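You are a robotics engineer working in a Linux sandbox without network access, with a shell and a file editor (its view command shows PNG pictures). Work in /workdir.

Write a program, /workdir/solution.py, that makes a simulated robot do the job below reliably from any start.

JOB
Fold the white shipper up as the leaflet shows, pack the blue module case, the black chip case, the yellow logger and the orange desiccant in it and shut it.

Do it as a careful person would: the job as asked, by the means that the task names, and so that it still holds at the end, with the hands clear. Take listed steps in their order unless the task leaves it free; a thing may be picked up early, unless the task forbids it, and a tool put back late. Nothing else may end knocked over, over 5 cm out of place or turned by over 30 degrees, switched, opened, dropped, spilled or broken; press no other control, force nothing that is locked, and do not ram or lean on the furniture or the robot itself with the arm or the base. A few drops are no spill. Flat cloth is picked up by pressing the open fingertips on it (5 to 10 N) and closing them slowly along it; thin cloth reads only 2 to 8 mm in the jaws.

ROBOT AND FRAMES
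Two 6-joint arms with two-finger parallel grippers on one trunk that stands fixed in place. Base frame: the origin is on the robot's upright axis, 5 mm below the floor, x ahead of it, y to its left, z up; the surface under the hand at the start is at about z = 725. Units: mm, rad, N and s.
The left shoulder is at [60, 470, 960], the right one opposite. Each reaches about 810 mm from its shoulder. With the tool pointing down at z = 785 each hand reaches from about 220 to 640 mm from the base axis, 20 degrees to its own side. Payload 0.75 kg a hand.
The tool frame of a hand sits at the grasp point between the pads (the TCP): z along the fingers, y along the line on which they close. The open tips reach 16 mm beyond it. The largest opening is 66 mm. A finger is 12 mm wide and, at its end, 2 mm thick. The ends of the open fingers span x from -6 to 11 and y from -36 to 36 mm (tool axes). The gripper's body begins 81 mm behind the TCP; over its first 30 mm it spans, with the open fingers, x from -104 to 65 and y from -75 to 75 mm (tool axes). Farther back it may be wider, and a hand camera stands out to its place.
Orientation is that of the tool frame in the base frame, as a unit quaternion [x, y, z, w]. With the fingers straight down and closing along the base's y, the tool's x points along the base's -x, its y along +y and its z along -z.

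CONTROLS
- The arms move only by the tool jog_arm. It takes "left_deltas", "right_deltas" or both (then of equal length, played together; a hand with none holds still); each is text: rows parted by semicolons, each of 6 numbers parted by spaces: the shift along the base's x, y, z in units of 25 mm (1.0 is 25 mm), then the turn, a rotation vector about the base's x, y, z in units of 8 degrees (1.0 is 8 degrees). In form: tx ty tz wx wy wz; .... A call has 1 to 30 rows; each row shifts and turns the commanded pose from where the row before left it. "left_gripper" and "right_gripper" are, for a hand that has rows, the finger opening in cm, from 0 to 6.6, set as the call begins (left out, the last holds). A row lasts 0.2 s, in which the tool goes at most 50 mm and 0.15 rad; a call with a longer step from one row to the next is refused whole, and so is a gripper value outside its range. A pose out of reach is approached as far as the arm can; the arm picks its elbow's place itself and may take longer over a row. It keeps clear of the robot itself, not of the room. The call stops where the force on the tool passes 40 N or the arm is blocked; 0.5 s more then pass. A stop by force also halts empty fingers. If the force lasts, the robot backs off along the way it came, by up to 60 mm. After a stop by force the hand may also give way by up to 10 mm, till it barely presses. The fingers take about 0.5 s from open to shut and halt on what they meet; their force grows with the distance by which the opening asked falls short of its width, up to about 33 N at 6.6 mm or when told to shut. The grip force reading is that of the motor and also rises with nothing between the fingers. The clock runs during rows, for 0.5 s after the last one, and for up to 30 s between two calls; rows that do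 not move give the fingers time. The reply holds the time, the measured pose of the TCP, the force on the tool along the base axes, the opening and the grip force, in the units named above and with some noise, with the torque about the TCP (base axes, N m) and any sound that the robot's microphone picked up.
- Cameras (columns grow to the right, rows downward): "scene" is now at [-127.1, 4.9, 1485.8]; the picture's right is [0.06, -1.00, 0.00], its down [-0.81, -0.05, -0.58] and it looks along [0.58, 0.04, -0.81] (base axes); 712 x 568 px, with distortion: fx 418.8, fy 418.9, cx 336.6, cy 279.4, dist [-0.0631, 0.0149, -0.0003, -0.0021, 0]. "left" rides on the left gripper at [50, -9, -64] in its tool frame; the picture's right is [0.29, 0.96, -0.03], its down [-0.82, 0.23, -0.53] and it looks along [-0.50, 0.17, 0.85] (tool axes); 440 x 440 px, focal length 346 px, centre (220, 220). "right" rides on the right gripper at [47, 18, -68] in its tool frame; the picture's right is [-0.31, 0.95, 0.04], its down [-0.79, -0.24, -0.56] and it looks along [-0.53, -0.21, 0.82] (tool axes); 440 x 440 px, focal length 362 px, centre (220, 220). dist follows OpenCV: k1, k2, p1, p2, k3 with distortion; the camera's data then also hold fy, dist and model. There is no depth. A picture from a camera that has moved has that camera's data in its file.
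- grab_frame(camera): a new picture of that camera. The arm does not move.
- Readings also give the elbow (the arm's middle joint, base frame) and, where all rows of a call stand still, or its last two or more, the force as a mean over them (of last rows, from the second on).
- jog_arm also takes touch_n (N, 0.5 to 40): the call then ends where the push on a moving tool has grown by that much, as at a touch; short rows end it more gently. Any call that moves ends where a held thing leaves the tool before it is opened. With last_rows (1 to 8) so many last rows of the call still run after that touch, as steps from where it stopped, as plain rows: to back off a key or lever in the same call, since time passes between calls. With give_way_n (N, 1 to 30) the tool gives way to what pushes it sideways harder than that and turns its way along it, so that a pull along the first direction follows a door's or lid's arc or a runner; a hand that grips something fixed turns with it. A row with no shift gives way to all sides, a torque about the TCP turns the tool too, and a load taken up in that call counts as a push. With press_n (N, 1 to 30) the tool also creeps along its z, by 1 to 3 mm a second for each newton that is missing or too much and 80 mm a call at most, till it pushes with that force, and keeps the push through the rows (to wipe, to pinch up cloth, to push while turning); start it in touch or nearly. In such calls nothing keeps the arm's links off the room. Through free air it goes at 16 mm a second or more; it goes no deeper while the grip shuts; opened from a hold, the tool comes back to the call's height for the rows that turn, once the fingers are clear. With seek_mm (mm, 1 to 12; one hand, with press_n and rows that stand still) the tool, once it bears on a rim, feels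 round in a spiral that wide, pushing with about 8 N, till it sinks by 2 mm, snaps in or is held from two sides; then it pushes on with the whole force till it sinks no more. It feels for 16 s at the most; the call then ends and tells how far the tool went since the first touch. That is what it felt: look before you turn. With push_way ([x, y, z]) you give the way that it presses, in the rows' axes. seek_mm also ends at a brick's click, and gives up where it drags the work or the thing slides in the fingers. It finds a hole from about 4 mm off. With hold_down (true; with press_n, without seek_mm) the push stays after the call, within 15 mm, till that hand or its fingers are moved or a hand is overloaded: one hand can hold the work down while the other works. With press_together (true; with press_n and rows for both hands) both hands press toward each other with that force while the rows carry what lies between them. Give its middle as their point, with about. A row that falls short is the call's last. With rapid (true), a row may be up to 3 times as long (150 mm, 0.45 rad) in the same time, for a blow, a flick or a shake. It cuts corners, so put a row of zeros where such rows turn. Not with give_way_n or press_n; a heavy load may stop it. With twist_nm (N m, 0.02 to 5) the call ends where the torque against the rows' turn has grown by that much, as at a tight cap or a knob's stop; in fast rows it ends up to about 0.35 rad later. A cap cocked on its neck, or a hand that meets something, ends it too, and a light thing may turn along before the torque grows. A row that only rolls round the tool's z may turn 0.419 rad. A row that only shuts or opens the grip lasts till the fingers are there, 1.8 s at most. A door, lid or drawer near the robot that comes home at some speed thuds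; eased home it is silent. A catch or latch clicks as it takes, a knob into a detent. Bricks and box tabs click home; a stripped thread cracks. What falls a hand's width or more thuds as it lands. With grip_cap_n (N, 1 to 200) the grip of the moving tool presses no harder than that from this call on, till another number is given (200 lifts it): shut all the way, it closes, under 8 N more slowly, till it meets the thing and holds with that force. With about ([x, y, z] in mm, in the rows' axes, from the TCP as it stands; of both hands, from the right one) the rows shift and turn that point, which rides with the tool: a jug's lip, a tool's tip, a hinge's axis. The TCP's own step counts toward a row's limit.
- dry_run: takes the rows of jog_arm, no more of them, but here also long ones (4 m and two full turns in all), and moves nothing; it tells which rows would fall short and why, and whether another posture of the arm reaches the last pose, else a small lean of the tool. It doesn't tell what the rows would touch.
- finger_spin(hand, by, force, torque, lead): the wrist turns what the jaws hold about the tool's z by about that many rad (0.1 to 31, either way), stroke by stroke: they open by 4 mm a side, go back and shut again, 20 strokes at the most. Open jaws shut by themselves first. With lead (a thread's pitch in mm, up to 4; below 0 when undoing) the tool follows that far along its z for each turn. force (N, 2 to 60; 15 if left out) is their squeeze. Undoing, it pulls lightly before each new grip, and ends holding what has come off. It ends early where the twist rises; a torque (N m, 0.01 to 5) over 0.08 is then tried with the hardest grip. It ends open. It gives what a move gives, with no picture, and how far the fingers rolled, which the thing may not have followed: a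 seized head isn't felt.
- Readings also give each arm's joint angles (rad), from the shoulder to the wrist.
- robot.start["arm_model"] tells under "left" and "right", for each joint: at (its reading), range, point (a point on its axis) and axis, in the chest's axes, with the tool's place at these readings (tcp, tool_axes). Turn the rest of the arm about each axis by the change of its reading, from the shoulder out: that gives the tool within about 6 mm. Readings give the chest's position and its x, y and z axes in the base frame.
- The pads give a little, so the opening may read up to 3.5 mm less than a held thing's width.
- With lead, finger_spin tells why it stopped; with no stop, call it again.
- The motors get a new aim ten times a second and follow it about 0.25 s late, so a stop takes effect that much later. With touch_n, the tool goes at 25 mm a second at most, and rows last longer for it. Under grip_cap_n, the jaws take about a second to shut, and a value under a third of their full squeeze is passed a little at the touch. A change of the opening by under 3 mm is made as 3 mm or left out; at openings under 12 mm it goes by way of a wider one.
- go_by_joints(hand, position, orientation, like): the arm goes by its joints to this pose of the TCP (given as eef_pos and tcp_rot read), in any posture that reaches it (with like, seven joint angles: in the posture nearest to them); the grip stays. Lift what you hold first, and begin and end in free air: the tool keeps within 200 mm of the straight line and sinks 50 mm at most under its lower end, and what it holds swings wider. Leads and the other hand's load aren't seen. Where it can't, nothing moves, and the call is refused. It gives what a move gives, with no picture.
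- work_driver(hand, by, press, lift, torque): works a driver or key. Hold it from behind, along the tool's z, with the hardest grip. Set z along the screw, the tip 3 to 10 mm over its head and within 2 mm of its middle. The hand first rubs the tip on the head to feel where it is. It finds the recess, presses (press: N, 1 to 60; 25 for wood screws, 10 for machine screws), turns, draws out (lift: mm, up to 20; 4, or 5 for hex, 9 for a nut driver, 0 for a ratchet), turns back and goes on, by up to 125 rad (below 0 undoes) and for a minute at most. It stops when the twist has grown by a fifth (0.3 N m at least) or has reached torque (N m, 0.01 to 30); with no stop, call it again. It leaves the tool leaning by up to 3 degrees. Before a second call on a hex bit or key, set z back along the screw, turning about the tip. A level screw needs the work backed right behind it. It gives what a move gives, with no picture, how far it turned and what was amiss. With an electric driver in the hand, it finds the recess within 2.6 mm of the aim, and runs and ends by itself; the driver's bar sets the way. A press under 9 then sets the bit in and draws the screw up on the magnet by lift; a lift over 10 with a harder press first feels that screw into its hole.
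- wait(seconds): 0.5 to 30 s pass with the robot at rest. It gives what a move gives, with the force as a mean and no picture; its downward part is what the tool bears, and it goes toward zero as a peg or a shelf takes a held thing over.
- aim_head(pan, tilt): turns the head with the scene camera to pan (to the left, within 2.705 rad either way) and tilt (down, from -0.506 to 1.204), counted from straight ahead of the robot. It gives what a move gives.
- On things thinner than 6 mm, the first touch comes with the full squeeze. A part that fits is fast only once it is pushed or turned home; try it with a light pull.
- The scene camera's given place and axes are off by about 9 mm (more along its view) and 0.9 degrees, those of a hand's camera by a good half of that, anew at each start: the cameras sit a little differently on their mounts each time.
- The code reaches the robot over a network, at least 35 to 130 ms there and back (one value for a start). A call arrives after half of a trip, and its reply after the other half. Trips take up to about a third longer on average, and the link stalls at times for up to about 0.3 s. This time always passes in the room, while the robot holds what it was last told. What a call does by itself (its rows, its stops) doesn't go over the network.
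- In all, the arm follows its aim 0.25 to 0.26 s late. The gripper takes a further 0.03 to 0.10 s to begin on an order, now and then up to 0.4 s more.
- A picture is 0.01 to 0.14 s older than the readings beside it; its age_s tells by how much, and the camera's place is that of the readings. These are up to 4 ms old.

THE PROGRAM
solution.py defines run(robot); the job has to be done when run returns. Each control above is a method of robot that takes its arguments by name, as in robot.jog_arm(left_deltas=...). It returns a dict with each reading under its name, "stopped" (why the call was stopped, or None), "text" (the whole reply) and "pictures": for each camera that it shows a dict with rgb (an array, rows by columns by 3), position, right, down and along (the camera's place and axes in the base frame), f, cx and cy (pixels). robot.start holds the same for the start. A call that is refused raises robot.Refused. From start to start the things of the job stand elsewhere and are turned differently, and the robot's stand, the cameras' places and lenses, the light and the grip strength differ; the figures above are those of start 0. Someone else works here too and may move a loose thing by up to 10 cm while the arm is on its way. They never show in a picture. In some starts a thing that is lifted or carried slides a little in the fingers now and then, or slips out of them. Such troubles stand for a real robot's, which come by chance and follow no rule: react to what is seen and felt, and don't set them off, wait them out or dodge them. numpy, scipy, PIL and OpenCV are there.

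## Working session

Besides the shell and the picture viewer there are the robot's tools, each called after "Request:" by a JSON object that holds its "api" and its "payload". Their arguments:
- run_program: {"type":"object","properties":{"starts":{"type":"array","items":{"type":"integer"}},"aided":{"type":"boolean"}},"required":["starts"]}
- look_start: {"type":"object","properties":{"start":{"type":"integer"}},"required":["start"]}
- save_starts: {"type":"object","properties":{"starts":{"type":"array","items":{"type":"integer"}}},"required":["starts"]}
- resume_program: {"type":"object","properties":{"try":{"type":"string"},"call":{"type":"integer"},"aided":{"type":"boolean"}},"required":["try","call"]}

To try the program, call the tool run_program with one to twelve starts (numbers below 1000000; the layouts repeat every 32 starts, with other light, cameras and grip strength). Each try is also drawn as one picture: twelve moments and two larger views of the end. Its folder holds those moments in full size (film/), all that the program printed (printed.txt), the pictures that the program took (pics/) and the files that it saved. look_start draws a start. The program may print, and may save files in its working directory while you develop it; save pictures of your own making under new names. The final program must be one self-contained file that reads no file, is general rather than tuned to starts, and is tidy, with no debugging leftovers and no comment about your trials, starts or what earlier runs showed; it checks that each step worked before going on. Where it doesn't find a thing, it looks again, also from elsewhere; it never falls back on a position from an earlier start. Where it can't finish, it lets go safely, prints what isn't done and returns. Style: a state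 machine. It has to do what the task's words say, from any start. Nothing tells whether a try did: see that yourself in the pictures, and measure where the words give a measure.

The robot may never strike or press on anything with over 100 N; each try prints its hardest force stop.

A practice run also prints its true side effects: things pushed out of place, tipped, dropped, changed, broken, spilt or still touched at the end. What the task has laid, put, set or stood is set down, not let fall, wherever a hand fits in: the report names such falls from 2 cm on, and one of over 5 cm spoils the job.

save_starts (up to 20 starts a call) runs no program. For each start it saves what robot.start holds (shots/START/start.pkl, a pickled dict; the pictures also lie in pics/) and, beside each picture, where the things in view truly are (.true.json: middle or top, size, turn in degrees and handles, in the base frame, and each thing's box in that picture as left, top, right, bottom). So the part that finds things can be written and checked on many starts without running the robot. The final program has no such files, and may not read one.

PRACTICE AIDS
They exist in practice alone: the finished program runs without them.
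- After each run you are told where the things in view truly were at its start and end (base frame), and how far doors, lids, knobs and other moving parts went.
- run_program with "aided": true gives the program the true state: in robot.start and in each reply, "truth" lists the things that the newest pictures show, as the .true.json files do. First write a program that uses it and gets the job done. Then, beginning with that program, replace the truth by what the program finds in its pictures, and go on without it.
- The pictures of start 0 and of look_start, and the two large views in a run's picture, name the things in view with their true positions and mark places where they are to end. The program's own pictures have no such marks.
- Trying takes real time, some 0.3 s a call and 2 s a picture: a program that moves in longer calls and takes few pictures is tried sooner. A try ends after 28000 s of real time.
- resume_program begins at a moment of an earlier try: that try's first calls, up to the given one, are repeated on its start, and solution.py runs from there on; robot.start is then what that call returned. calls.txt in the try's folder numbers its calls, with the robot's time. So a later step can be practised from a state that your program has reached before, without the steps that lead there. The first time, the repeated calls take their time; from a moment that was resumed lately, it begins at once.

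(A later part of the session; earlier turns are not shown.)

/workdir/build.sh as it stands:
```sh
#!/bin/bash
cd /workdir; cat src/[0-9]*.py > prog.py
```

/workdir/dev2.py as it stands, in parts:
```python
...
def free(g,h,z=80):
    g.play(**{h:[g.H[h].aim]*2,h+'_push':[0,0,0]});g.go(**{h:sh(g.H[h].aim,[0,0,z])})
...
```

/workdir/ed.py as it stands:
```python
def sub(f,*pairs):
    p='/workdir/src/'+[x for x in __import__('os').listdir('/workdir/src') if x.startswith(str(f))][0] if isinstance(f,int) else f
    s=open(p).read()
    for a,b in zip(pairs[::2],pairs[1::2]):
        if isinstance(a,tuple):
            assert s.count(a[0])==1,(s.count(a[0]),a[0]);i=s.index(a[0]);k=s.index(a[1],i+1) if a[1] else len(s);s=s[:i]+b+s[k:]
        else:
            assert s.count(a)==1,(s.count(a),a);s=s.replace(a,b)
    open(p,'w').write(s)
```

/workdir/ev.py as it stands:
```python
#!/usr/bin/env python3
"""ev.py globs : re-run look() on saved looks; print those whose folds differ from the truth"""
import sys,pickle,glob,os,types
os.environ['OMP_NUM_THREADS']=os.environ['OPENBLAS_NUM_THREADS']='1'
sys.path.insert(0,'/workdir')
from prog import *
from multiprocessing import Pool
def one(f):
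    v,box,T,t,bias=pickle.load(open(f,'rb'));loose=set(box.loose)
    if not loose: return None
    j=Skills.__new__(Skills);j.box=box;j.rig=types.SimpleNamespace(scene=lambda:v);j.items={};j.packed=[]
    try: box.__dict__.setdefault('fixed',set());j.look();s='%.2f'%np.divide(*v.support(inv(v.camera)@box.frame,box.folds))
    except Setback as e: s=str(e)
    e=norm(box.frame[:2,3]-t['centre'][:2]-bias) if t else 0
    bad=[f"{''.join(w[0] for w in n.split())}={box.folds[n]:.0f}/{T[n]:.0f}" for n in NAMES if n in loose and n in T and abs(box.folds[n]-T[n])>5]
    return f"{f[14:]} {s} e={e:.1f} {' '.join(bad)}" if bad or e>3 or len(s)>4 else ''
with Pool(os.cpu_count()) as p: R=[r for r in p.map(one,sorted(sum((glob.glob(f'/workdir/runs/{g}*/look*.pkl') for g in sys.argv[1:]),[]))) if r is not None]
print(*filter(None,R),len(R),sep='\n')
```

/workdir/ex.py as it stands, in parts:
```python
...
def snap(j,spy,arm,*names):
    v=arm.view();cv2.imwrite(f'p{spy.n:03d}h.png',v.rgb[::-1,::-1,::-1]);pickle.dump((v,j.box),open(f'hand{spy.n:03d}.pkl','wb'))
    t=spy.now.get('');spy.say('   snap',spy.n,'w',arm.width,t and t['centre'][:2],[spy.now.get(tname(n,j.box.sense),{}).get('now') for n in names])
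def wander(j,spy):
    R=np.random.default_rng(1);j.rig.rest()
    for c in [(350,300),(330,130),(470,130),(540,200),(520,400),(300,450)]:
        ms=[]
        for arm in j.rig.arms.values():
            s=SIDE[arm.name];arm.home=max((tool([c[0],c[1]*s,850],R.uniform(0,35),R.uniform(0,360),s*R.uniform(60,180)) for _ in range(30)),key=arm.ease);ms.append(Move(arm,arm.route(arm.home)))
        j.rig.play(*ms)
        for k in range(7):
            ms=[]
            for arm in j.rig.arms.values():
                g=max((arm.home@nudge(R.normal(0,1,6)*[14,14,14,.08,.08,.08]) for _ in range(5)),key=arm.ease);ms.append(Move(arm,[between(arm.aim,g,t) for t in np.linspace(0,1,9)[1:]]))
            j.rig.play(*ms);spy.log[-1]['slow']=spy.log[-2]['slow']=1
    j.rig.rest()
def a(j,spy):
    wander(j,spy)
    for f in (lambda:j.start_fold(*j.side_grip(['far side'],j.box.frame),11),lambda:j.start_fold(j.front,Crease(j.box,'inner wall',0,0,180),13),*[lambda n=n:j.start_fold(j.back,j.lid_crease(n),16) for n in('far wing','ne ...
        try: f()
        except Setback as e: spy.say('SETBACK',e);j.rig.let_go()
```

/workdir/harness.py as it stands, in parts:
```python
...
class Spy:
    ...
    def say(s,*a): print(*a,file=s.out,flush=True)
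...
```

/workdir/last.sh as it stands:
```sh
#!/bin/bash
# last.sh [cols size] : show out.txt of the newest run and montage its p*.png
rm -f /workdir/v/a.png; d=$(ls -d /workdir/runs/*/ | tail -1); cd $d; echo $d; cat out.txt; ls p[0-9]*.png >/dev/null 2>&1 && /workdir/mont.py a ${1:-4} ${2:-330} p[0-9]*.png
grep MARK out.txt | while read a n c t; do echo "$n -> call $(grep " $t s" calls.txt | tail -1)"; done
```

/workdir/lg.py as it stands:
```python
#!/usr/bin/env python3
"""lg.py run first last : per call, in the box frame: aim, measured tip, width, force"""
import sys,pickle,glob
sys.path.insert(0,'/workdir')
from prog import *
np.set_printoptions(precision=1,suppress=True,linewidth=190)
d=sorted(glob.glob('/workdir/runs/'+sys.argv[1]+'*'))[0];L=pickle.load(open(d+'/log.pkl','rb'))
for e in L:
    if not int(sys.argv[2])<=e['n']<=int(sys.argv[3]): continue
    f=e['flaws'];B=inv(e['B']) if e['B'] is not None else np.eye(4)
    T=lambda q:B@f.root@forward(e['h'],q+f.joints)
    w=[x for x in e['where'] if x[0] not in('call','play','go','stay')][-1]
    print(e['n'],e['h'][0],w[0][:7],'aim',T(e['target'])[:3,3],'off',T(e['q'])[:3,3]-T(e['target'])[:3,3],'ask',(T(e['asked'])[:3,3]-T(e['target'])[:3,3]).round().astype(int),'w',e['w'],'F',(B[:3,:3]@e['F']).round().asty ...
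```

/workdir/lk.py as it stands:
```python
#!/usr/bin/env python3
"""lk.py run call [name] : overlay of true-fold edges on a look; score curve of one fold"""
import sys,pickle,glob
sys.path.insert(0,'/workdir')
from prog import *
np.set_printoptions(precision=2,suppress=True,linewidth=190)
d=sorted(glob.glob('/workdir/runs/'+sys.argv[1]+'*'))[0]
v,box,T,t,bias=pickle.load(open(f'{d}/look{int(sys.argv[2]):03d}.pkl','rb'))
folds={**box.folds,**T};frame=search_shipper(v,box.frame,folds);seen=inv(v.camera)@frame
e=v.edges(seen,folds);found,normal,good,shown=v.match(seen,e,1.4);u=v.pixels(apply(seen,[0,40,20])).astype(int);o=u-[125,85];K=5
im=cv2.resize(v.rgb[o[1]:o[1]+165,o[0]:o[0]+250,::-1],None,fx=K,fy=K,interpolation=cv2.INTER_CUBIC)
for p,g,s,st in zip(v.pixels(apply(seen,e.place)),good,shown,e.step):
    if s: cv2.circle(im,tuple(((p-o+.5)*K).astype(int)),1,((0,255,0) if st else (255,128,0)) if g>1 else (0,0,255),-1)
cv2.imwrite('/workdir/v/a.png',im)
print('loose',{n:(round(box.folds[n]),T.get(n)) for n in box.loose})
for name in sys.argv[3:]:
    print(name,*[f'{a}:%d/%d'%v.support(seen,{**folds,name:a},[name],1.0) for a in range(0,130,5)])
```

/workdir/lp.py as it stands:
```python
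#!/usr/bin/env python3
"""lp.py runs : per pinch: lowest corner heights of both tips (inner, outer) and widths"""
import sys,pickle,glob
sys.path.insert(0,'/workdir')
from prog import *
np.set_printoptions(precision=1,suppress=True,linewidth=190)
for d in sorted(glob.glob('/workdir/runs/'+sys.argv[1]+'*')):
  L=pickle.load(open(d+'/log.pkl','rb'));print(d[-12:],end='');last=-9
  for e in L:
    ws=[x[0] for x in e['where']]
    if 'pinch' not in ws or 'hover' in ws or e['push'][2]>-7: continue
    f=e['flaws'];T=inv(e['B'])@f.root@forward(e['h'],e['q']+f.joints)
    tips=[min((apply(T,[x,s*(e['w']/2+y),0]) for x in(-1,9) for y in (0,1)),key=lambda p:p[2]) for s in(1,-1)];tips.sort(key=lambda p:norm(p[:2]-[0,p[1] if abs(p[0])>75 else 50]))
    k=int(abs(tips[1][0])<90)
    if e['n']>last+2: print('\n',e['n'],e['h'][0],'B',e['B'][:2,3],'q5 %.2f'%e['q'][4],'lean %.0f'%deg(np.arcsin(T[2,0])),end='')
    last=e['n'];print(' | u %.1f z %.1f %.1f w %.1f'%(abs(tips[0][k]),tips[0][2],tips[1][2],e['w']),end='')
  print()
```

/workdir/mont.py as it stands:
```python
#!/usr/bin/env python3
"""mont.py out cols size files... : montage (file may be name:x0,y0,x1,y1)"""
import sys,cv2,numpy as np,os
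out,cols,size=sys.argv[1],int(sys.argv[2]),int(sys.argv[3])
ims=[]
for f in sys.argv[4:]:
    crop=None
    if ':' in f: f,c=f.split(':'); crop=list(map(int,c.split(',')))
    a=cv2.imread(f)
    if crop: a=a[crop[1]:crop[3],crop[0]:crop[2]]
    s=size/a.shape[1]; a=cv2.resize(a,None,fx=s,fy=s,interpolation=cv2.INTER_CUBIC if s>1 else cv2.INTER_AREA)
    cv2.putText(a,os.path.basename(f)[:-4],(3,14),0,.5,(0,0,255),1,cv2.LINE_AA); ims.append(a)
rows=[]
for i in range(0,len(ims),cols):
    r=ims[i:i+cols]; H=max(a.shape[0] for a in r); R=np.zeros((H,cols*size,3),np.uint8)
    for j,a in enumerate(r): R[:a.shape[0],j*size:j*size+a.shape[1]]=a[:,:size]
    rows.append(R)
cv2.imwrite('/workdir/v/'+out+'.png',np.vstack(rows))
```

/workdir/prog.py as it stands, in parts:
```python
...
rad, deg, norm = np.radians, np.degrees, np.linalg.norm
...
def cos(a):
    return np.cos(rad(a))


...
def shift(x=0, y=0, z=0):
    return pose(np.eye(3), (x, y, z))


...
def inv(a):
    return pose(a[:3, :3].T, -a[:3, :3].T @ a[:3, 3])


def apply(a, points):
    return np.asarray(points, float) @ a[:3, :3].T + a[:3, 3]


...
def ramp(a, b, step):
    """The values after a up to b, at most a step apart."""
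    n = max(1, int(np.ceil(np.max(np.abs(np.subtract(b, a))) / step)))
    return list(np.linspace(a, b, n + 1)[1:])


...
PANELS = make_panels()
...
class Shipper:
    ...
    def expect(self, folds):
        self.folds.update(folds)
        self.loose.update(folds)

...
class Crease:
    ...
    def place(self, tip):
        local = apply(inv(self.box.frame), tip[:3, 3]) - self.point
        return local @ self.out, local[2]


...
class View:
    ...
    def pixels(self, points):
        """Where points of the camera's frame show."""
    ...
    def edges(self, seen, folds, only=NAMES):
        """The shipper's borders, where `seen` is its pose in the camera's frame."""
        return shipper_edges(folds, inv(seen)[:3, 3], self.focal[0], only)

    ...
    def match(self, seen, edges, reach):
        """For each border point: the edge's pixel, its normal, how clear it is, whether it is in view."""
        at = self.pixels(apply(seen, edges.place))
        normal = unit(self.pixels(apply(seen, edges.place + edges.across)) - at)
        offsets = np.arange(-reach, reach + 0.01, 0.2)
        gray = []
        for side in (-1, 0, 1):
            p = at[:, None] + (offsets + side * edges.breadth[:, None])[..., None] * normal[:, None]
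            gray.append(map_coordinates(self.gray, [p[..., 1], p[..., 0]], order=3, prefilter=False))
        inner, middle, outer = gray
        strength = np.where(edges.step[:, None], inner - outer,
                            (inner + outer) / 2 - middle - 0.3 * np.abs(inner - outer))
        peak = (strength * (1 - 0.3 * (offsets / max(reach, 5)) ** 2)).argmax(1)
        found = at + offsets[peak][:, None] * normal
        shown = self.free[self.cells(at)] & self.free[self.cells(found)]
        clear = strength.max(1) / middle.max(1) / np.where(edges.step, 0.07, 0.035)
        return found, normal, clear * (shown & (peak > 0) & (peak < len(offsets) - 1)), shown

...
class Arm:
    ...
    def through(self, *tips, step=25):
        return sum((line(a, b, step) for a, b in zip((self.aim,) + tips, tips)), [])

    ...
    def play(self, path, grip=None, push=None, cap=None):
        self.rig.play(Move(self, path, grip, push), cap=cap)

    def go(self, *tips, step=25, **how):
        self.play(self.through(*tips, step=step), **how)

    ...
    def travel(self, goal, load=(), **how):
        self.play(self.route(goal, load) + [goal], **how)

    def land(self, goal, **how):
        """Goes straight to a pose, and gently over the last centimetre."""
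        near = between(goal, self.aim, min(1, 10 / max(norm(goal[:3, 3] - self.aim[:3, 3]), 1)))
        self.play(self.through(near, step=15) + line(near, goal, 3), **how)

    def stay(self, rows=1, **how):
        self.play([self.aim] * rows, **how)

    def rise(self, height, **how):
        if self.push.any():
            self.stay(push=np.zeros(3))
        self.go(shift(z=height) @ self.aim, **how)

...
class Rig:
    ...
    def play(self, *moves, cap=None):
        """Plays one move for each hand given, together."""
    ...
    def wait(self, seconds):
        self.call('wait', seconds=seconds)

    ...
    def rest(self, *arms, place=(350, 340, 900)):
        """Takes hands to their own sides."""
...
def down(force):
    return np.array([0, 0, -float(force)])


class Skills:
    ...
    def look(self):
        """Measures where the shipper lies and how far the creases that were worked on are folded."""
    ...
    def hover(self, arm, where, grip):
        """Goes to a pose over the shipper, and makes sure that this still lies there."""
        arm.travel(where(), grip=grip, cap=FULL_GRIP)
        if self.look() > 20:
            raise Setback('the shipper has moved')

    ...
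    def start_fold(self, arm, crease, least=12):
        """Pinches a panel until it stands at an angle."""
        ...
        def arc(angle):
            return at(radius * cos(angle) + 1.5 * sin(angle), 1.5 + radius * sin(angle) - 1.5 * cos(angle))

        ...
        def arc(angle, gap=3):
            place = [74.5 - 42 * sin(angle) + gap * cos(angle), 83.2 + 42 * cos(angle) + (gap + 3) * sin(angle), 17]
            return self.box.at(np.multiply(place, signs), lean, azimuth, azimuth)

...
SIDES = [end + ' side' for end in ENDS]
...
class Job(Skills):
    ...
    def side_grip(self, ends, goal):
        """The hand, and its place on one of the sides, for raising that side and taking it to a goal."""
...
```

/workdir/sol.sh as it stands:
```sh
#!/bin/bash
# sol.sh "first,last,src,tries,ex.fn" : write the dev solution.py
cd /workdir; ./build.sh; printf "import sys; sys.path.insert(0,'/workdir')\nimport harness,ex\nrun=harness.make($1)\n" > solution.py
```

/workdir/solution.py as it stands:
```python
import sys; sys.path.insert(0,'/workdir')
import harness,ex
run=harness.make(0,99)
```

```bash
cd /workdir && export OMP_NUM_THREADS=1 OPENBLAS_NUM_THREADS=1; ./lp.py 065; ./lg.py 065_start1 66 69 1; ./lg.py 065_start1 91 93 1; ./lg.py 065_start10 163 177; ./lk.py 065_start10 161; python3 -c "
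import cv2,numpy as np
b=cv2.imread('v/a.png')[100:750,:1200]
a=np.hstack([cv2.resize(cv2.imread(f'runs/065_start10/p{k}.png')[s],(400,400)) for k,s in (('177xs',np.s_[150:350,250:450]),('178xl',np.s_[::-1,::-1]),('179xr',np.s_[::-1,::-1]))])
cv2.imwrite('v/a.png',np.vstack([b,a]))"
```

```text
s/065_start1
 67 r B [417.9 -51.2] q5 0.98 lean -10 | u 90.3 z 2.3 0.1 w 65.8 | u 89.0 z 2.5 0.0 w 55.9 | u 87.0 z 2.8 29.7 w 47.9
 79 r B [410.5 -51.4] q5 0.93 lean -10 | u 90.6 z 2.2 0.2 w 65.8 | u 89.9 z 3.4 1.0 w 55.6 | u 85.7 z 2.8 29.3 w 47.4
 91 r B [402.2 -52.2] q5 0.91 lean -10 | u 93.9 z 2.3 -0.6 w 65.8 | u 95.0 z 3.2 0.5 w 52.8 | u 88.3 z 2.6 22.0 w 47.9
/065_start10
 66 l B [477.9  17.6] q5 0.65 lean -10 | u 89.2 z 3.7 0.9 w 65.7 | u 90.4 z 3.0 0.5 w 59.8 | u 89.2 z 3.1 33.7 w 56.1
 78 l B [481.2  16. ] q5 0.66 lean -10 | u 89.1 z 3.0 0.2 w 65.7 | u 91.4 z 3.3 0.9 w 56.5 | u 90.0 z 3.6 27.3 w 51.4
 90 l B [483.5  16. ] q5 0.65 lean -10 | u 93.6 z 4.4 0.8 w 65.9 | u 101.2 z 3.5 1.1 w 45.8 | u 99.6 z 3.1 19.9 w 41.4
 111 l B [420.9  58.8] q5 1.22 lean -10 | u 91.1 z 2.3 0.5 w 65.9 | u 89.1 z 2.8 0.6 w 55.2 | u 85.9 z 3.2 32.1 w 50.4
66 r land aim [122.9 -55.    1.8] off [0.5 1.2 2.7] ask [ 4  8 10] w 66.0 F [-4 -4  3] dq [  3  -2 -20   2   0   1] [ 1  1 -1  1 -1 -1]
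67 r pinch aim [122.9 -55.    1.8] off [0.4 1.1 1. ] ask [ -8 -10 -23] w 65.8 F [ 3  4 23] dq [  3  36  10 -16   4  -5] [ 1  1 -1  1 -1 -1]
68 r pinch aim [119.4 -55.    2. ] off [-2.3 -3.7  0.8] ask [-19  -3 -11] w 55.9 F [ 9  6 13] dq [22 14 15  2  5 -7] [ 1 -1  1  1 -1  1]
69 r pinch aim [111.4 -55.   18.6] off [-4.3 -5.1 -0.8] ask [-20  -6 -15] w 47.9 F [ 1 -3 19] dq [24 19 16 -8 -2 33] [ 1 -1  1 -1  1  1]
91 r pinch aim [125.8 -55.    1.2] off [0.9 1.5 1.3] ask [ -7 -10 -21] w 65.8 F [-4 -3 24] dq [ 0 37  7 -7  9  3] [ 1  1 -1  1 -1 -1]
92 r pinch aim [121.1 -55.    1.5] off [ 0.4 -2.3  2. ] ask [-18  -4 -10] w 52.8 F [10  9 12] dq [23 18  8  4 23  5] [ 1 -1  1  1 -1  1]
93 r pinch aim [116.5 -55.   17.8] off [-5.6 -4.6 -3.8] ask [-22 -12 -30] w 47.9 F [-2 -5  1] dq [  81   50   75 -412    5  409] [ 1  1  1 -1  1  1]
163 r rise aim [-1.1 24.9 88.8] off [-2.9 -1.5  0.5] ask [ 2 -5 24] w 0.0 F [ 6 -7 -5]
164 r rest aim [-68.5 398.9 186.4] off [-0.3  0.7 -0.2] ask [1 1 7] w 65.9 F [ 6 -2 -2]
165 l travel aim [ -0.  -25.   91.4] off [-0.9 -1.2  2.6] ask [4 7 9] w 0.0 F [-5 -4  1]
167 l land aim [  0.  -25.    6.4] off [-1.4 -0.5  1.3] ask [5 7 8] w 0.0 F [-5 -4  4]
168 l hold aim [  0.  -25.    6.4] off [-1.1 -0.3 -0.1] ask [ -7  -6 -14] w 0.0 F [-5 -4 22]
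170 r travel aim [102.5 125.2  79. ] off [-0.8 -0.3 -1.3] ask [ 5 -5 11] w 54.0 F [-7  5  3]
171 r land aim [102.5 125.2  17. ] off [-1.7 -0.8  0.3] ask [ 6 -5 10] w 54.0 F [-8  4  4]
172 r swing_e aim [51.9 49.1 17. ] off [ 0.4  1.6 -0.2] ask [ 3 -6 10] w 54.0 F [-9  7  4]
174 r swing_e aim [ 37.8 107.3  17. ] off [ 1.   0.4 -0.6] ask [ 7 -4 22] w 54.0 F [ 8 -6 -5]
175 r rise aim [ 37.8 107.3  79. ] off [ 1.6  0.9 -0.3] ask [ 5 -2 21] w 54.0 F [ 8 -5 -5]
176 r travel aim [-102.5  125.2   79. ] off [-0.6 -0.5 -0.3] ask [ 3 -4 14] w 54.0 F [ 5 -4 -5]
177 r land aim [-102.5  125.2   17. ] off [-2.  -2.8 22.3] ask [ 3 -6  6] w 54.2 F [0 1 3]
loose {'near side': (89, 85.0), 'near front ear': (80, 79.4), 'far front ear': (80, 78.6), 'far side': (85, 79.5)}
```

View /workdir/v/a.png

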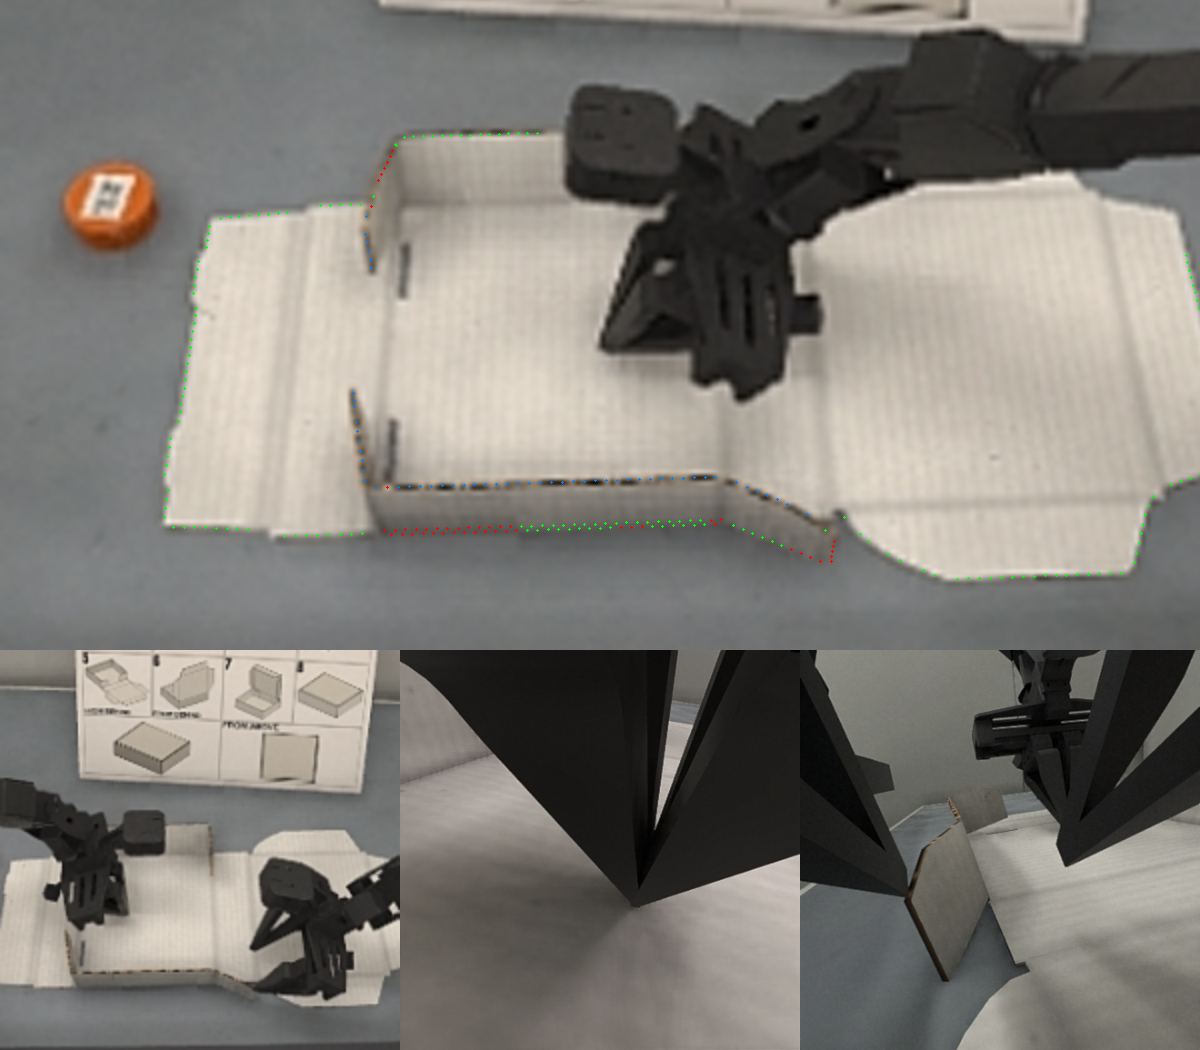

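```bash
cd /workdir && export OMP_NUM_THREADS=1 OPENBLAS_NUM_THREADS=1; sed -n '/^def settle(/,/^ITEM/p' src/3_vision.py | head -100; cat > hk.py <<'E'
import sys,pickle,glob
from prog import *
np.set_printoptions(precision=1,suppress=True,linewidth=190)
ims=[]
for f in sorted(glob.glob('runs/'+sys.argv[1]+'*/hand*.pkl')):
    v,box=pickle.load(open(f,'rb'));seen=inv(v.camera)@box.frame;e=v.edges(seen,box.folds);im=v.rgb[...,::-1].copy()
    for p in v.pixels(apply(seen,e.place)): cv2.circle(im,tuple(p.clip(-999,999).astype(int)),1,(0,0,255),-1)
    c,_=cv2.findContours(v.free.astype(np.uint8),cv2.RETR_LIST,cv2.CHAIN_APPROX_NONE);cv2.drawContours(im,c,-1,(0,255,0));ims.append(im[::-1,::-1])
cv2.imwrite('v/a.png',np.hstack(ims[:3]))
E
python3 hk.py 063
```

```text
def settle(view, seen, edges, spread, reaches):
    """Refines the pose of an outline in a camera's frame in all six directions."""
    x = np.zeros(6)
    for reach in reaches:
        distances = view.misfit(nudge(x * spread) @ seen, edges, reach)
        x = solve(lambda x: distances(nudge(x * spread) @ seen), x, reach / 4)
    return nudge(x * spread) @ seen


def settle_scene(view, frame):
    seen = inv(view.camera) @ frame
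    return settle(view, seen, view.edges(seen, {}), HEAD_SPREAD, (5, 3, 2))


def find_blank(view):
    """The flat blank's frame, from a picture of the whole table, or None."""
    first = search_shipper(view, shift(410, 0, TABLE), {}, (170, 280), np.arange(0, 360, 6))
    second = search_shipper(view, first @ pose(rz(np.pi), [0, 146, 0]), {}, (28, 56), around(6, 6))
    found, shown = np.transpose([view.support(settle_scene(view, frame), {}) for frame in (first, second)])
    best = found.argmax()
    if found[best] < max(100, 0.6 * shown[best]):
        return None
    frame = (first, second)[best]
    return frame @ np.diag([np.sign(frame[0, 0]), 1, 1, 1])


def find_camera(view, frame):
    """The pose of a hand's camera, from the flat blank's outline in its picture, or None."""
    seen = inv(view.camera) @ frame
    edges = view.edges(seen, {})
    grid = corners(around(0.21, 0.015), around(0.21, 0.015), around(0.18, 0.03))
    turns = np.tile(np.eye(4), (len(grid), 1, 1))
    turns[:, :3, :3] = turn(grid)
    seen = settle(view, view.best(turns @ seen, edges, 7), edges, np.repeat([20, 0.06], 3), (14, 8, 4, 2))
    found, shown = view.support(seen, {})
    return frame @ inv(seen) if found > max(50, 0.6 * shown) else None


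def find_fingers(views, mount):
    """A function of the hand's pose in its camera's frame: how far the fingers are from where they show."""
    view, edges = copy(views[0]), finger_edges(mount[:3, 3])
    view.gray, view.free = np.mean([v.gray for v in views], 0), np.ones_like(view.free)
    seen = view.best(slides(around(15, 1), around(15, 1), [0]) @ inv(mount), edges, 1.5)
    return view.misfit(settle(view, seen, edges, MOUNT_SPREAD, (12, 6, 3)), edges, 2)


Sight = namedtuple('Sight', 'name q view camera')


def calibrate(scene, sights, mounts, fingers, frame):
    """The arms' flaws, the scene camera's error and the blank's frame that best explain all the pictures.

    Also gives the number of pictures that agree with them.
    """
    each = np.r_[2, 2, 2, 0.007, 0.007, [0.05] * 6, MOUNT_SPREAD]
    spread = np.r_[each, each, HEAD_SPREAD, 30, 30, 10, 0.03]

    def errors(x):
        *arms, head, blank = np.split(x * spread, [17, 34, 40])
        flaws = {name: Flaws(shift(*shoulder(name)) @ nudge(np.r_[e[:5], 0]) @ shift(*-shoulder(name)),
                             e[5:11], nudge(e[11:])) for name, e in zip(SIDE, arms)}
        return flaws, nudge(head), frame @ pose(rz(blank[3]), blank[:3])

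    def seen(x):
        flaws, head, blank = errors(x)
        seats = {name: mounts[name] @ flaws[name].seat for name in SIDE}
        cameras = [flaws[s.name].root @ forward(s.name, s.q + flaws[s.name].joints) @ seats[s.name] for s in sights]
        return [inv(camera) @ blank for camera in cameras + [scene.camera @ head]] + list(map(inv, seats.values()))

    def gaps(x):
        poses = seen(x)
        steps = [a @ inv(b) for a, b in zip(poses, alone)]
        return np.concatenate([np.r_[step[:3, 3] / 3, turn_between(np.eye(3), step) / 0.01] for step in steps]
                              + [fingers[name](s) for name, s in zip(SIDE, poses[-2:])])

    views = [s.view for s in sights] + [scene]
    alone = [inv(s.camera) @ frame for s in sights] + [settle_scene(scene, frame)]
    x = least_squares(lambda x: np.r_[gaps(x), x], 0 * spread, loss='soft_l1', ftol=1e-3).x
    for reach in (8, 4, 2):
        misfits = [view.misfit(s, view.edges(s, {}), reach) for view, s in zip(views, seen(x))]
        misfits += [fingers[name] for name in SIDE]
        x = solve(lambda x: np.concatenate([f(s) for f, s in zip(misfits, seen(x))]), x, reach / 3)
    supports = [view.support(s, {}, reach=2.5) for view, s in zip(views, seen(x))]
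    return *errors(x), sum(found > 0.6 * shown for found, shown in supports)


ITEMS = {'blue module case': (100, 38), 'black chip case': (58, 48),
```

View /workdir/v/a.png

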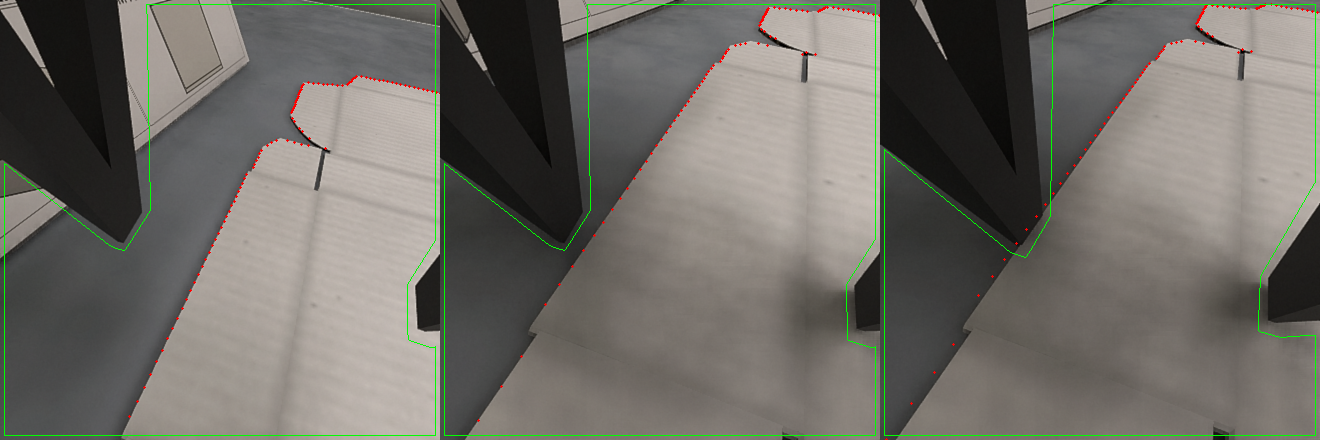

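```bash
cd /workdir && python3 - <<'E'
from ed import sub
sub(3,"/ middle.max(1) / np.where","/ (middle.max(1) + 1) / np.where")
sub('ex.py',('def wander(',None),'''def a(j,spy):
  for tilt in (-2,-0.5):
    arm,crease=j.side_grip(['far side'],j.box.frame);inset=11.6;reach=crease.length;S=lambda:snap(j,spy,arm,'far side');inward=-j.box.way(*crease.out)
    j.hover(arm, lambda: crease.at(-inset, 75, tilt, OPEN / 2), OPEN)
    arm.land(crease.at(-inset, 3, tilt, OPEN / 2))
    def pinch():
        arm.stay(4, push=down(20));S()
        u = crease.place(arm.tip)[0] - arm.width / 2
        arm.play([crease.at(u, CARD, tilt, width / 2) for width in np.linspace(OPEN - 2, reach - u - 2, 3)],grip=reach - u - 4.5, cap=24, push=down(20) + 4 * inward);S();spy.say(reach-u-4.5)
        u = crease.place(arm.tip)[0] - arm.width / 2;w=arm.width
        arm.play([crease.at(u, CARD, roll, w / 2) for roll in (tilt,0,2.5)],grip=w - 7, cap=7.5);S()
        arm.play([crease.at(u, CARD, roll, w / 2) for roll in (5,7.5,10)]);S()
    pinch()
    arm.stay(push=down(0),grip=66,cap=24);arm.rise(70);j.rig.rest(arm);j.look()
''')
E
./sol.sh "2,1,'065_start1',1,ex.a"
```

```text
(no output)
```

Request:
{"api": "resume_program", "payload": {"try": "065_start1", "call": 61, "aided": true}}

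```text
start 1: the program ran to its end; ended at 168 s after 30 calls; force stops 0; side effects: none; picture: runs/066_start1/film.png
truly, at the start (base frame, mm): white shipper middle [417.0, -49.0, 723.0], turned -15.0 degrees; blue module case middle [543.0, 409.0, 729.0], turned 127.0 degrees; white shipper inside top [418.0, -48.0, 724.0], turned -15.0 degrees; black chip case middle [328.0, 369.0, 730.0], turned -92.0 degrees; yellow logger middle [348.0, -454.0, 730.0], turned 32.0 degrees; orange desiccant middle [423.0, -309.0, 730.0], turned 84.0 degrees; white shipper left lid wing middle [361.0, 193.0, 723.0], turned to 0.0 degrees (shut 90.0, open 0.0); white shipper lid middle [472.0, 161.0, 723.0], turned to 0.0 degrees (shut 90.0, open 0.0); white shipper left back ear middle [323.0, 90.0, 723.0], turned to 0.0 degrees (shut 90.0, open 0.0); white shipper back wall middle [445.0, 58.0, 723.0], turned to -0.0 degrees (shut 90.0, open 0.0); white shipper lid flap middle [498.0, 259.0, 723.0], turned to 0.0 degrees (shut 90.0, open 0.0); white shipper left front ear middle [267.0, -126.0, 723.0], turned to -0.0 degrees (shut 90.0, open 0.0); white shipper front wall middle [389.0, -157.0, 723.0], turned to -0.0 degrees (shut 90.0, open 0.0); white shipper left side middle [295.0, -18.0, 723.0], turned to 0.0 degrees (shut 90.0, open 0.0); white shipper wall top middle [382.0, -184.0, 723.0], turned to -0.0 degrees (shut 90.0, open 0.0); white shipper right lid wing middle [585.0, 135.0, 723.0], turned to 0.0 degrees (shut 90.0, open 0.0)
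truly, at the end (base frame, mm): white shipper middle [394.0, -49.0, 723.0], turned -18.0 degrees; blue module case middle [543.0, 409.0, 729.0], turned 127.0 degrees; white shipper inside top [395.0, -47.0, 724.0], turned -18.0 degrees; black chip case middle [328.0, 369.0, 730.0], turned -92.0 degrees; yellow logger middle [348.0, -454.0, 730.0], turned 32.0 degrees; orange desiccant middle [423.0, -309.0, 730.0], turned 84.0 degrees; white shipper inner wall middle [342.0, -207.0, 723.0], turned to -0.0 degrees (shut 90.0, open 0.0); white shipper wall top middle [351.0, -181.0, 723.0], turned to -0.0 degrees (shut 90.0, open 0.0); white shipper front wall middle [360.0, -155.0, 723.0], turned to 0.0 degrees (shut 90.0, open 0.0); white shipper right front ear middle [479.0, -195.0, 723.0], turned to 0.0 degrees (shut 90.0, open 0.0); white shipper left front ear middle [239.0, -116.0, 723.0], turned to 0.0 degrees (shut 90.0, open 0.0); white shipper right side middle [514.0, -88.0, 723.0], turned to 0.5 degrees (shut 90.0, open 0.0); white shipper left side middle [274.0, -9.0, 723.0], turned to 0.0 degrees (shut 90.0, open 0.0); white shipper lid flap middle [494.0, 254.0, 723.0], turned to 0.0 degrees (shut 90.0, open 0.0); white shipper left lid wing middle [353.0, 197.0, 723.0], turned to 0.0 degrees (shut 90.0, open 0.0); white shipper back wall middle [429.0, 57.0, 723.0], turned to -0.0 degrees (shut 90.0, open 0.0)
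truly, parts that move: white shipper left lid wing turns from 90 (shut) to 0 (open) degrees: 0 at the start, 0 to 0 on the way, 0 at the end; white shipper lid turns from 90 (shut) to 0 (open) degrees: 0 at the start, 0 to 0 on the way, 0 at the end; white shipper left back ear turns from 90 (shut) to 0 (open) degrees: 0 at the start, 0 to 0 on the way, 0 at the end; white shipper back wall turns from 90 (shut) to 0 (open) degrees: -0 at the start, -0 to -0 on the way, -0 at the end; white shipper lid flap turns from 90 (shut) to 0 (open) degrees: 0 at the start, 0 to 0 on the way, 0 at the end; white shipper left front ear turns from 90 (shut) to 0 (open) degrees: -0 at the start, -0 to -0 on the way, 0 at the end; white shipper front wall turns from 90 (shut) to 0 (open) degrees: -0 at the start, -0 to -0 on the way, 0 at the end; white shipper left side turns from 90 (shut) to 0 (open) degrees: 0 at the start, 0 to 0 on the way, 0 at the end
```

```bash
cd /workdir && ./last.sh 4 330; ./lp.py 066; ./mont.py a 4 330 runs/066*/p*h.png
```

```text
/workdir/runs/066_start1/
2 END call 61 clock 0
   snap 66 w 65.8 [417.0, -49.0] [0.0]
   snap 68 w 54.8 [413.0, -50.0] [-0.0]
54.581039312612
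   snap 70 w 51.9 [408.0, -51.0] [4.2]
   snap 72 w 51.6 [408.0, -51.0] [12.2]
   snap 81 w 65.5 [406.0, -49.0] [0.0]
   snap 83 w 57.1 [400.0, -51.0] [0.1]
56.435416931661024
   snap 85 w 55.4 [397.0, -51.0] [3.2]
   snap 87 w 51.6 [397.0, -51.0] [0.5]
s/066_start1
```

View /workdir/v/a.png

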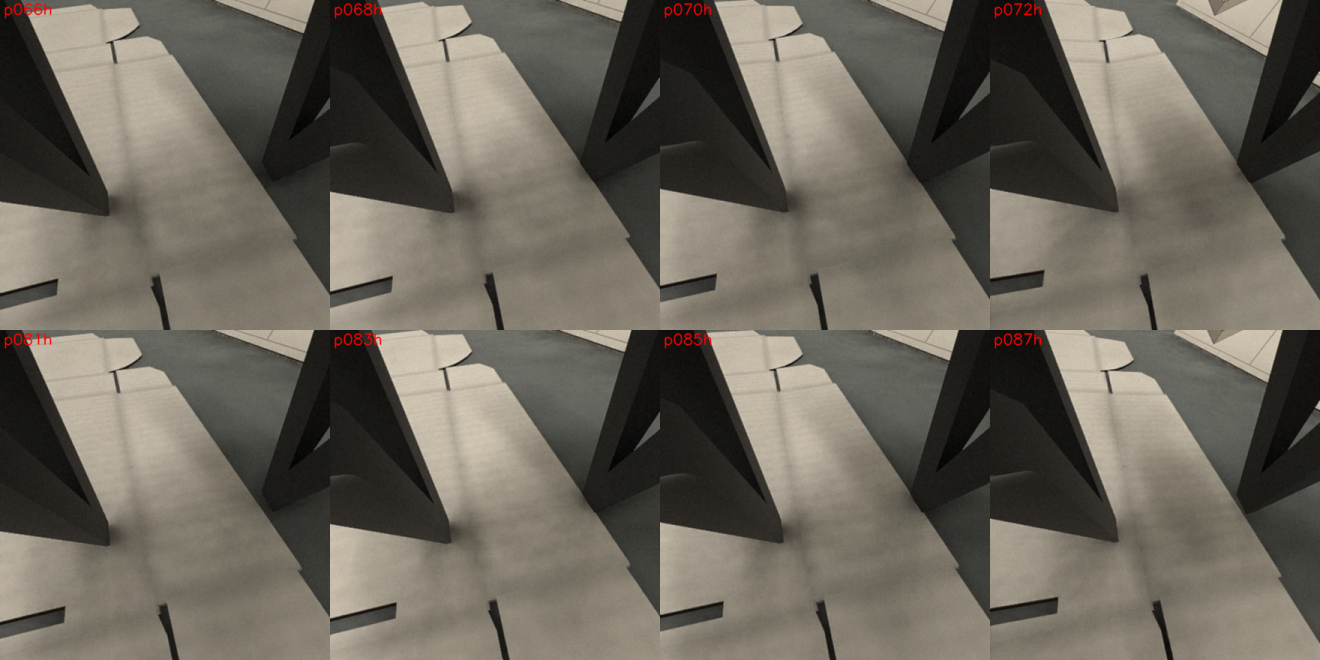

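```bash
cd /workdir && export OMP_NUM_THREADS=1 OPENBLAS_NUM_THREADS=1; ./lg.py 065_start10 122 146; python3 - <<'E'
import pickle
from prog import *
for k in (124,147,161):
    v,box,T,t,bias=pickle.load(open(f'runs/065_start10/look{k}.pkl','rb'));print(t['centre'],t['yaw'])
E
```

```text
122 r land aim [ 0.  25.   8.8] off [-1.4 -1.6  0.9] ask [ 4 -7 10] w 0.0 F [-5  6  4]
123 r hold aim [ 0.  25.   8.8] off [-2.1 -2.1 -0.9] ask [-11  13 -30] w 0.0 F [-2  2 27]
125 l travel aim [133.7 -20.   80. ] off [0.5 0.4 0.6] ask [ 5  5 11] w 51.9 F [-7 -4  3]
126 l land aim [133.7 -20.   11. ] off [0.6 0.2 1. ] ask [ 6  6 11] w 51.9 F [-9 -6  4]
127 l bend aim [ 43.8 -20.   26.8] off [15.2 -2.8 13.4] ask [1 2 4] w 52.3 F [3 0 7]
128 l bend aim [ 43.8 -20.   26.8] off [ 9.4 -2.7  7.5] ask [1 2 4] w 52.3 F [4 0 8]
129 l bend aim [ 40.1 -20.   19.7] off [12.  -2.4 10.7] ask [1 2 4] w 52.3 F [ 4  1 10]
130 l bend aim [ 37.9 -20.   12.1] off [14.8 -1.8 15.5] ask [1 2 4] w 52.3 F [ 2 -2 14]
131 l bend aim [ 37.3 -20.    5.4] off [18.  -0.3 18.5] ask [6 6 8] w 52.3 F [-2 -5 16]
132 l bend aim [ 37.7 -20.   -0.1] off [19.6  1.1 22. ] ask [6 6 8] w 52.3 F [-2 -6 18]
133 l bend aim [ 38.9 -20.   -5.3] off [22.1  1.9 24.8] ask [6 6 8] w 52.3 F [-3 -6 21]
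134 l bend aim [ 41.3 -20.  -11.5] off [22.4  2.6 27.8] ask [8 3 8] w 52.3 F [-3 -5 21]
136 l bend aim [ 88.1 -20.   41.5] off [ 1.3 -1.3  1.2] ask [6 2 9] w 51.9 F [-8 -5  3]
137 l rise aim [ 88.1 -20.   86.5] off [ 1.8 -1.3  0.9] ask [ 5  1 22] w 51.9 F [ 9  6 -4]
138 l travel aim [-119.9  -20.    80. ] off [0.6 1.4 1.6] ask [ 2  4 12] w 51.9 F [ 5  4 -5]
139 l land aim [-119.9  -20.    25.8] off [-0.9 -1.6 -0.8] ask [3 5 5] w 51.9 F [-4 -4  4]
140 l bend aim [-43.8 -20.   26.8] off [-6.3  3.   3.4] ask [5 4 7] w 52.9 F [-10 -10  13]
141 l bend aim [-40.6 -20.   20.9] off [-7.3  3.3  6.2] ask [6 4 7] w 53.1 F [-11 -11  18]
142 l bend aim [-39.6 -20.   18.5] off [-6.6  3.5  6.8] ask [6 4 7] w 53.1 F [-12 -12  19]
144 l bend aim [-88.1 -20.   41.5] off [ 1.6 -1.3  1.1] ask [ 4  5 14] w 51.9 F [ 5  5 -4]
145 l rise aim [-88.1 -20.   86.5] off [-2.6 -1.2 -0.7] ask [ 1  4 13] w 51.9 F [ 1  2 -5]
146 l rest aim [ -58.7 -280.6  186.4] off [0.4 0.1 0.8] ask [ 1 -1  7] w 65.9 F [ 6  4 -1]
[411.0, 64.0, 716.0] -179.0
[411.0, 64.0, 716.0] -179.0
[411.0, 64.0, 716.0] -179.0
```

```bash
cd /workdir && export OMP_NUM_THREADS=1 OPENBLAS_NUM_THREADS=1; python3 - <<'E'
from ed import sub
sub(2,("    step = np.isinf(near) & np.isinf(outer)","    flat[:, 2] +="),'''    lit = (tilt > 0) | (up[:, 2] < -0.5)
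    dark = cut & (facing > 0.3) & (place[:, 2] > 6) & (np.isfinite(inner + near + outer) | (np.abs(tilt) < 0.3))
    step = np.isfinite(inner) & np.isinf(near) & np.isinf(outer) & lit & ~dark
    keep = (here > -3) & (step | dark)
''')
sub(4,"(q[4] - 0.1) / 0.2","(q[4] - 0.18) / 0.25")
sub(6,"arm.stay(4, push=down(20))\n        self.box.expect({crease.name: start + 17})","arm.stay(4, push=down(23))\n        self.box.expect({crease.name: start + 17})",
"reach - u - 2, 3)],\n                 grip=reach - u - 4.5, cap=24, push=down(20) + 4 * inward)","reach - u, 3)],\n                 grip=reach - u - 3, cap=24, push=down(23) + 2 * inward)",
"[tilt] * 2 + ramp(tilt, 35 - start / 3, 2.5)","ramp(tilt, 0, 1) + ramp(0, 35, 2.5)","grip=widths[-1] - 5, cap=7.5","grip=widths[-1] - 4, cap=7",
"((0, -2), (0, -2), (-3, -3.2), (2, -1), (0, -2))","((0, -2), (0, -2), (2, -3), (2, -1.3), (0, -2))",
("        asked = most\n","    def swing_ear"),'''        beyond = np.zeros(3)
        for _ in range(7):
            u, z = crease.place(arm.tip)
            if deg(np.arctan2(z - 5.5, u + 26)) > most - 4.4 or norm(beyond) > 40:
                break
            beyond += 0.9 * (arc(most) - arm.tip)[:3, 3]
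            arm.go(shift(*beyond) @ arc(most), step=4)
        self.rig.wait(dwell)
        arm.play(arm.through(arc(most), step=8) + [arc(a) for a in ramp(most, self.box.folds[crease.name] - 16, 7)])
        arm.rise(45)

''',
("        start = np.clip(self.box.folds[name], 0, 60)","        self.box.expect({side"),'''        side = PANELS[name].parent
        start = min(self.box.folds[name], 60)
        before = arc(start, 17 + 49 * max(0, cos(self.box.folds[side])))
        arm.travel(shift(z=62) @ before, grip=54)
        arm.land(before)
''')
sub(7,"self.start_fold(arm, crease, 27)","self.start_fold(arm, crease, 24)","if self.box.folds[end] < 27 else","if self.box.folds[end] < 24 else","dict.fromkeys(SIDES, 89)","dict.fromkeys(SIDES, 90)")
E
./sol.sh "2,99,'065_start1'"; ./ev.py 062 065 064_start1/
```

```text
062_start7/look145.pkl 1.00 e=0.4 fbe=-14/-1
065_start10/look147.pkl 0.95 e=0.6 fbe=-14/-1
22
```

```bash
cd /workdir && ./sol.sh "0,99,None,2"; cat > o.sh <<'E'
#!/bin/bash
# o.sh [pattern] : out.txt of the newest run(s), compacted
cd /workdir/runs; p=${1:-$(ls | tail -1 | cut -c1-3)}
for d in $p*; do echo; echo -n "== $d"; sed -e 's/ (the readings are.*//' -e 's/^  look / L/' -e 's/ 1\.00//' -e 's/ call / /' -e 's/SETBACK \([0-9]*\) stopped[^[]*/SETBACK \1 /' -e "s/[()']//g" $d/out.txt | cut -c1-190 | awk '/^[0-9]/{printf "\n%s:",$0;next}{printf " |%s",$0}'; done; echo
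E
chmod +x o.sh
```

```text
(no output)
```

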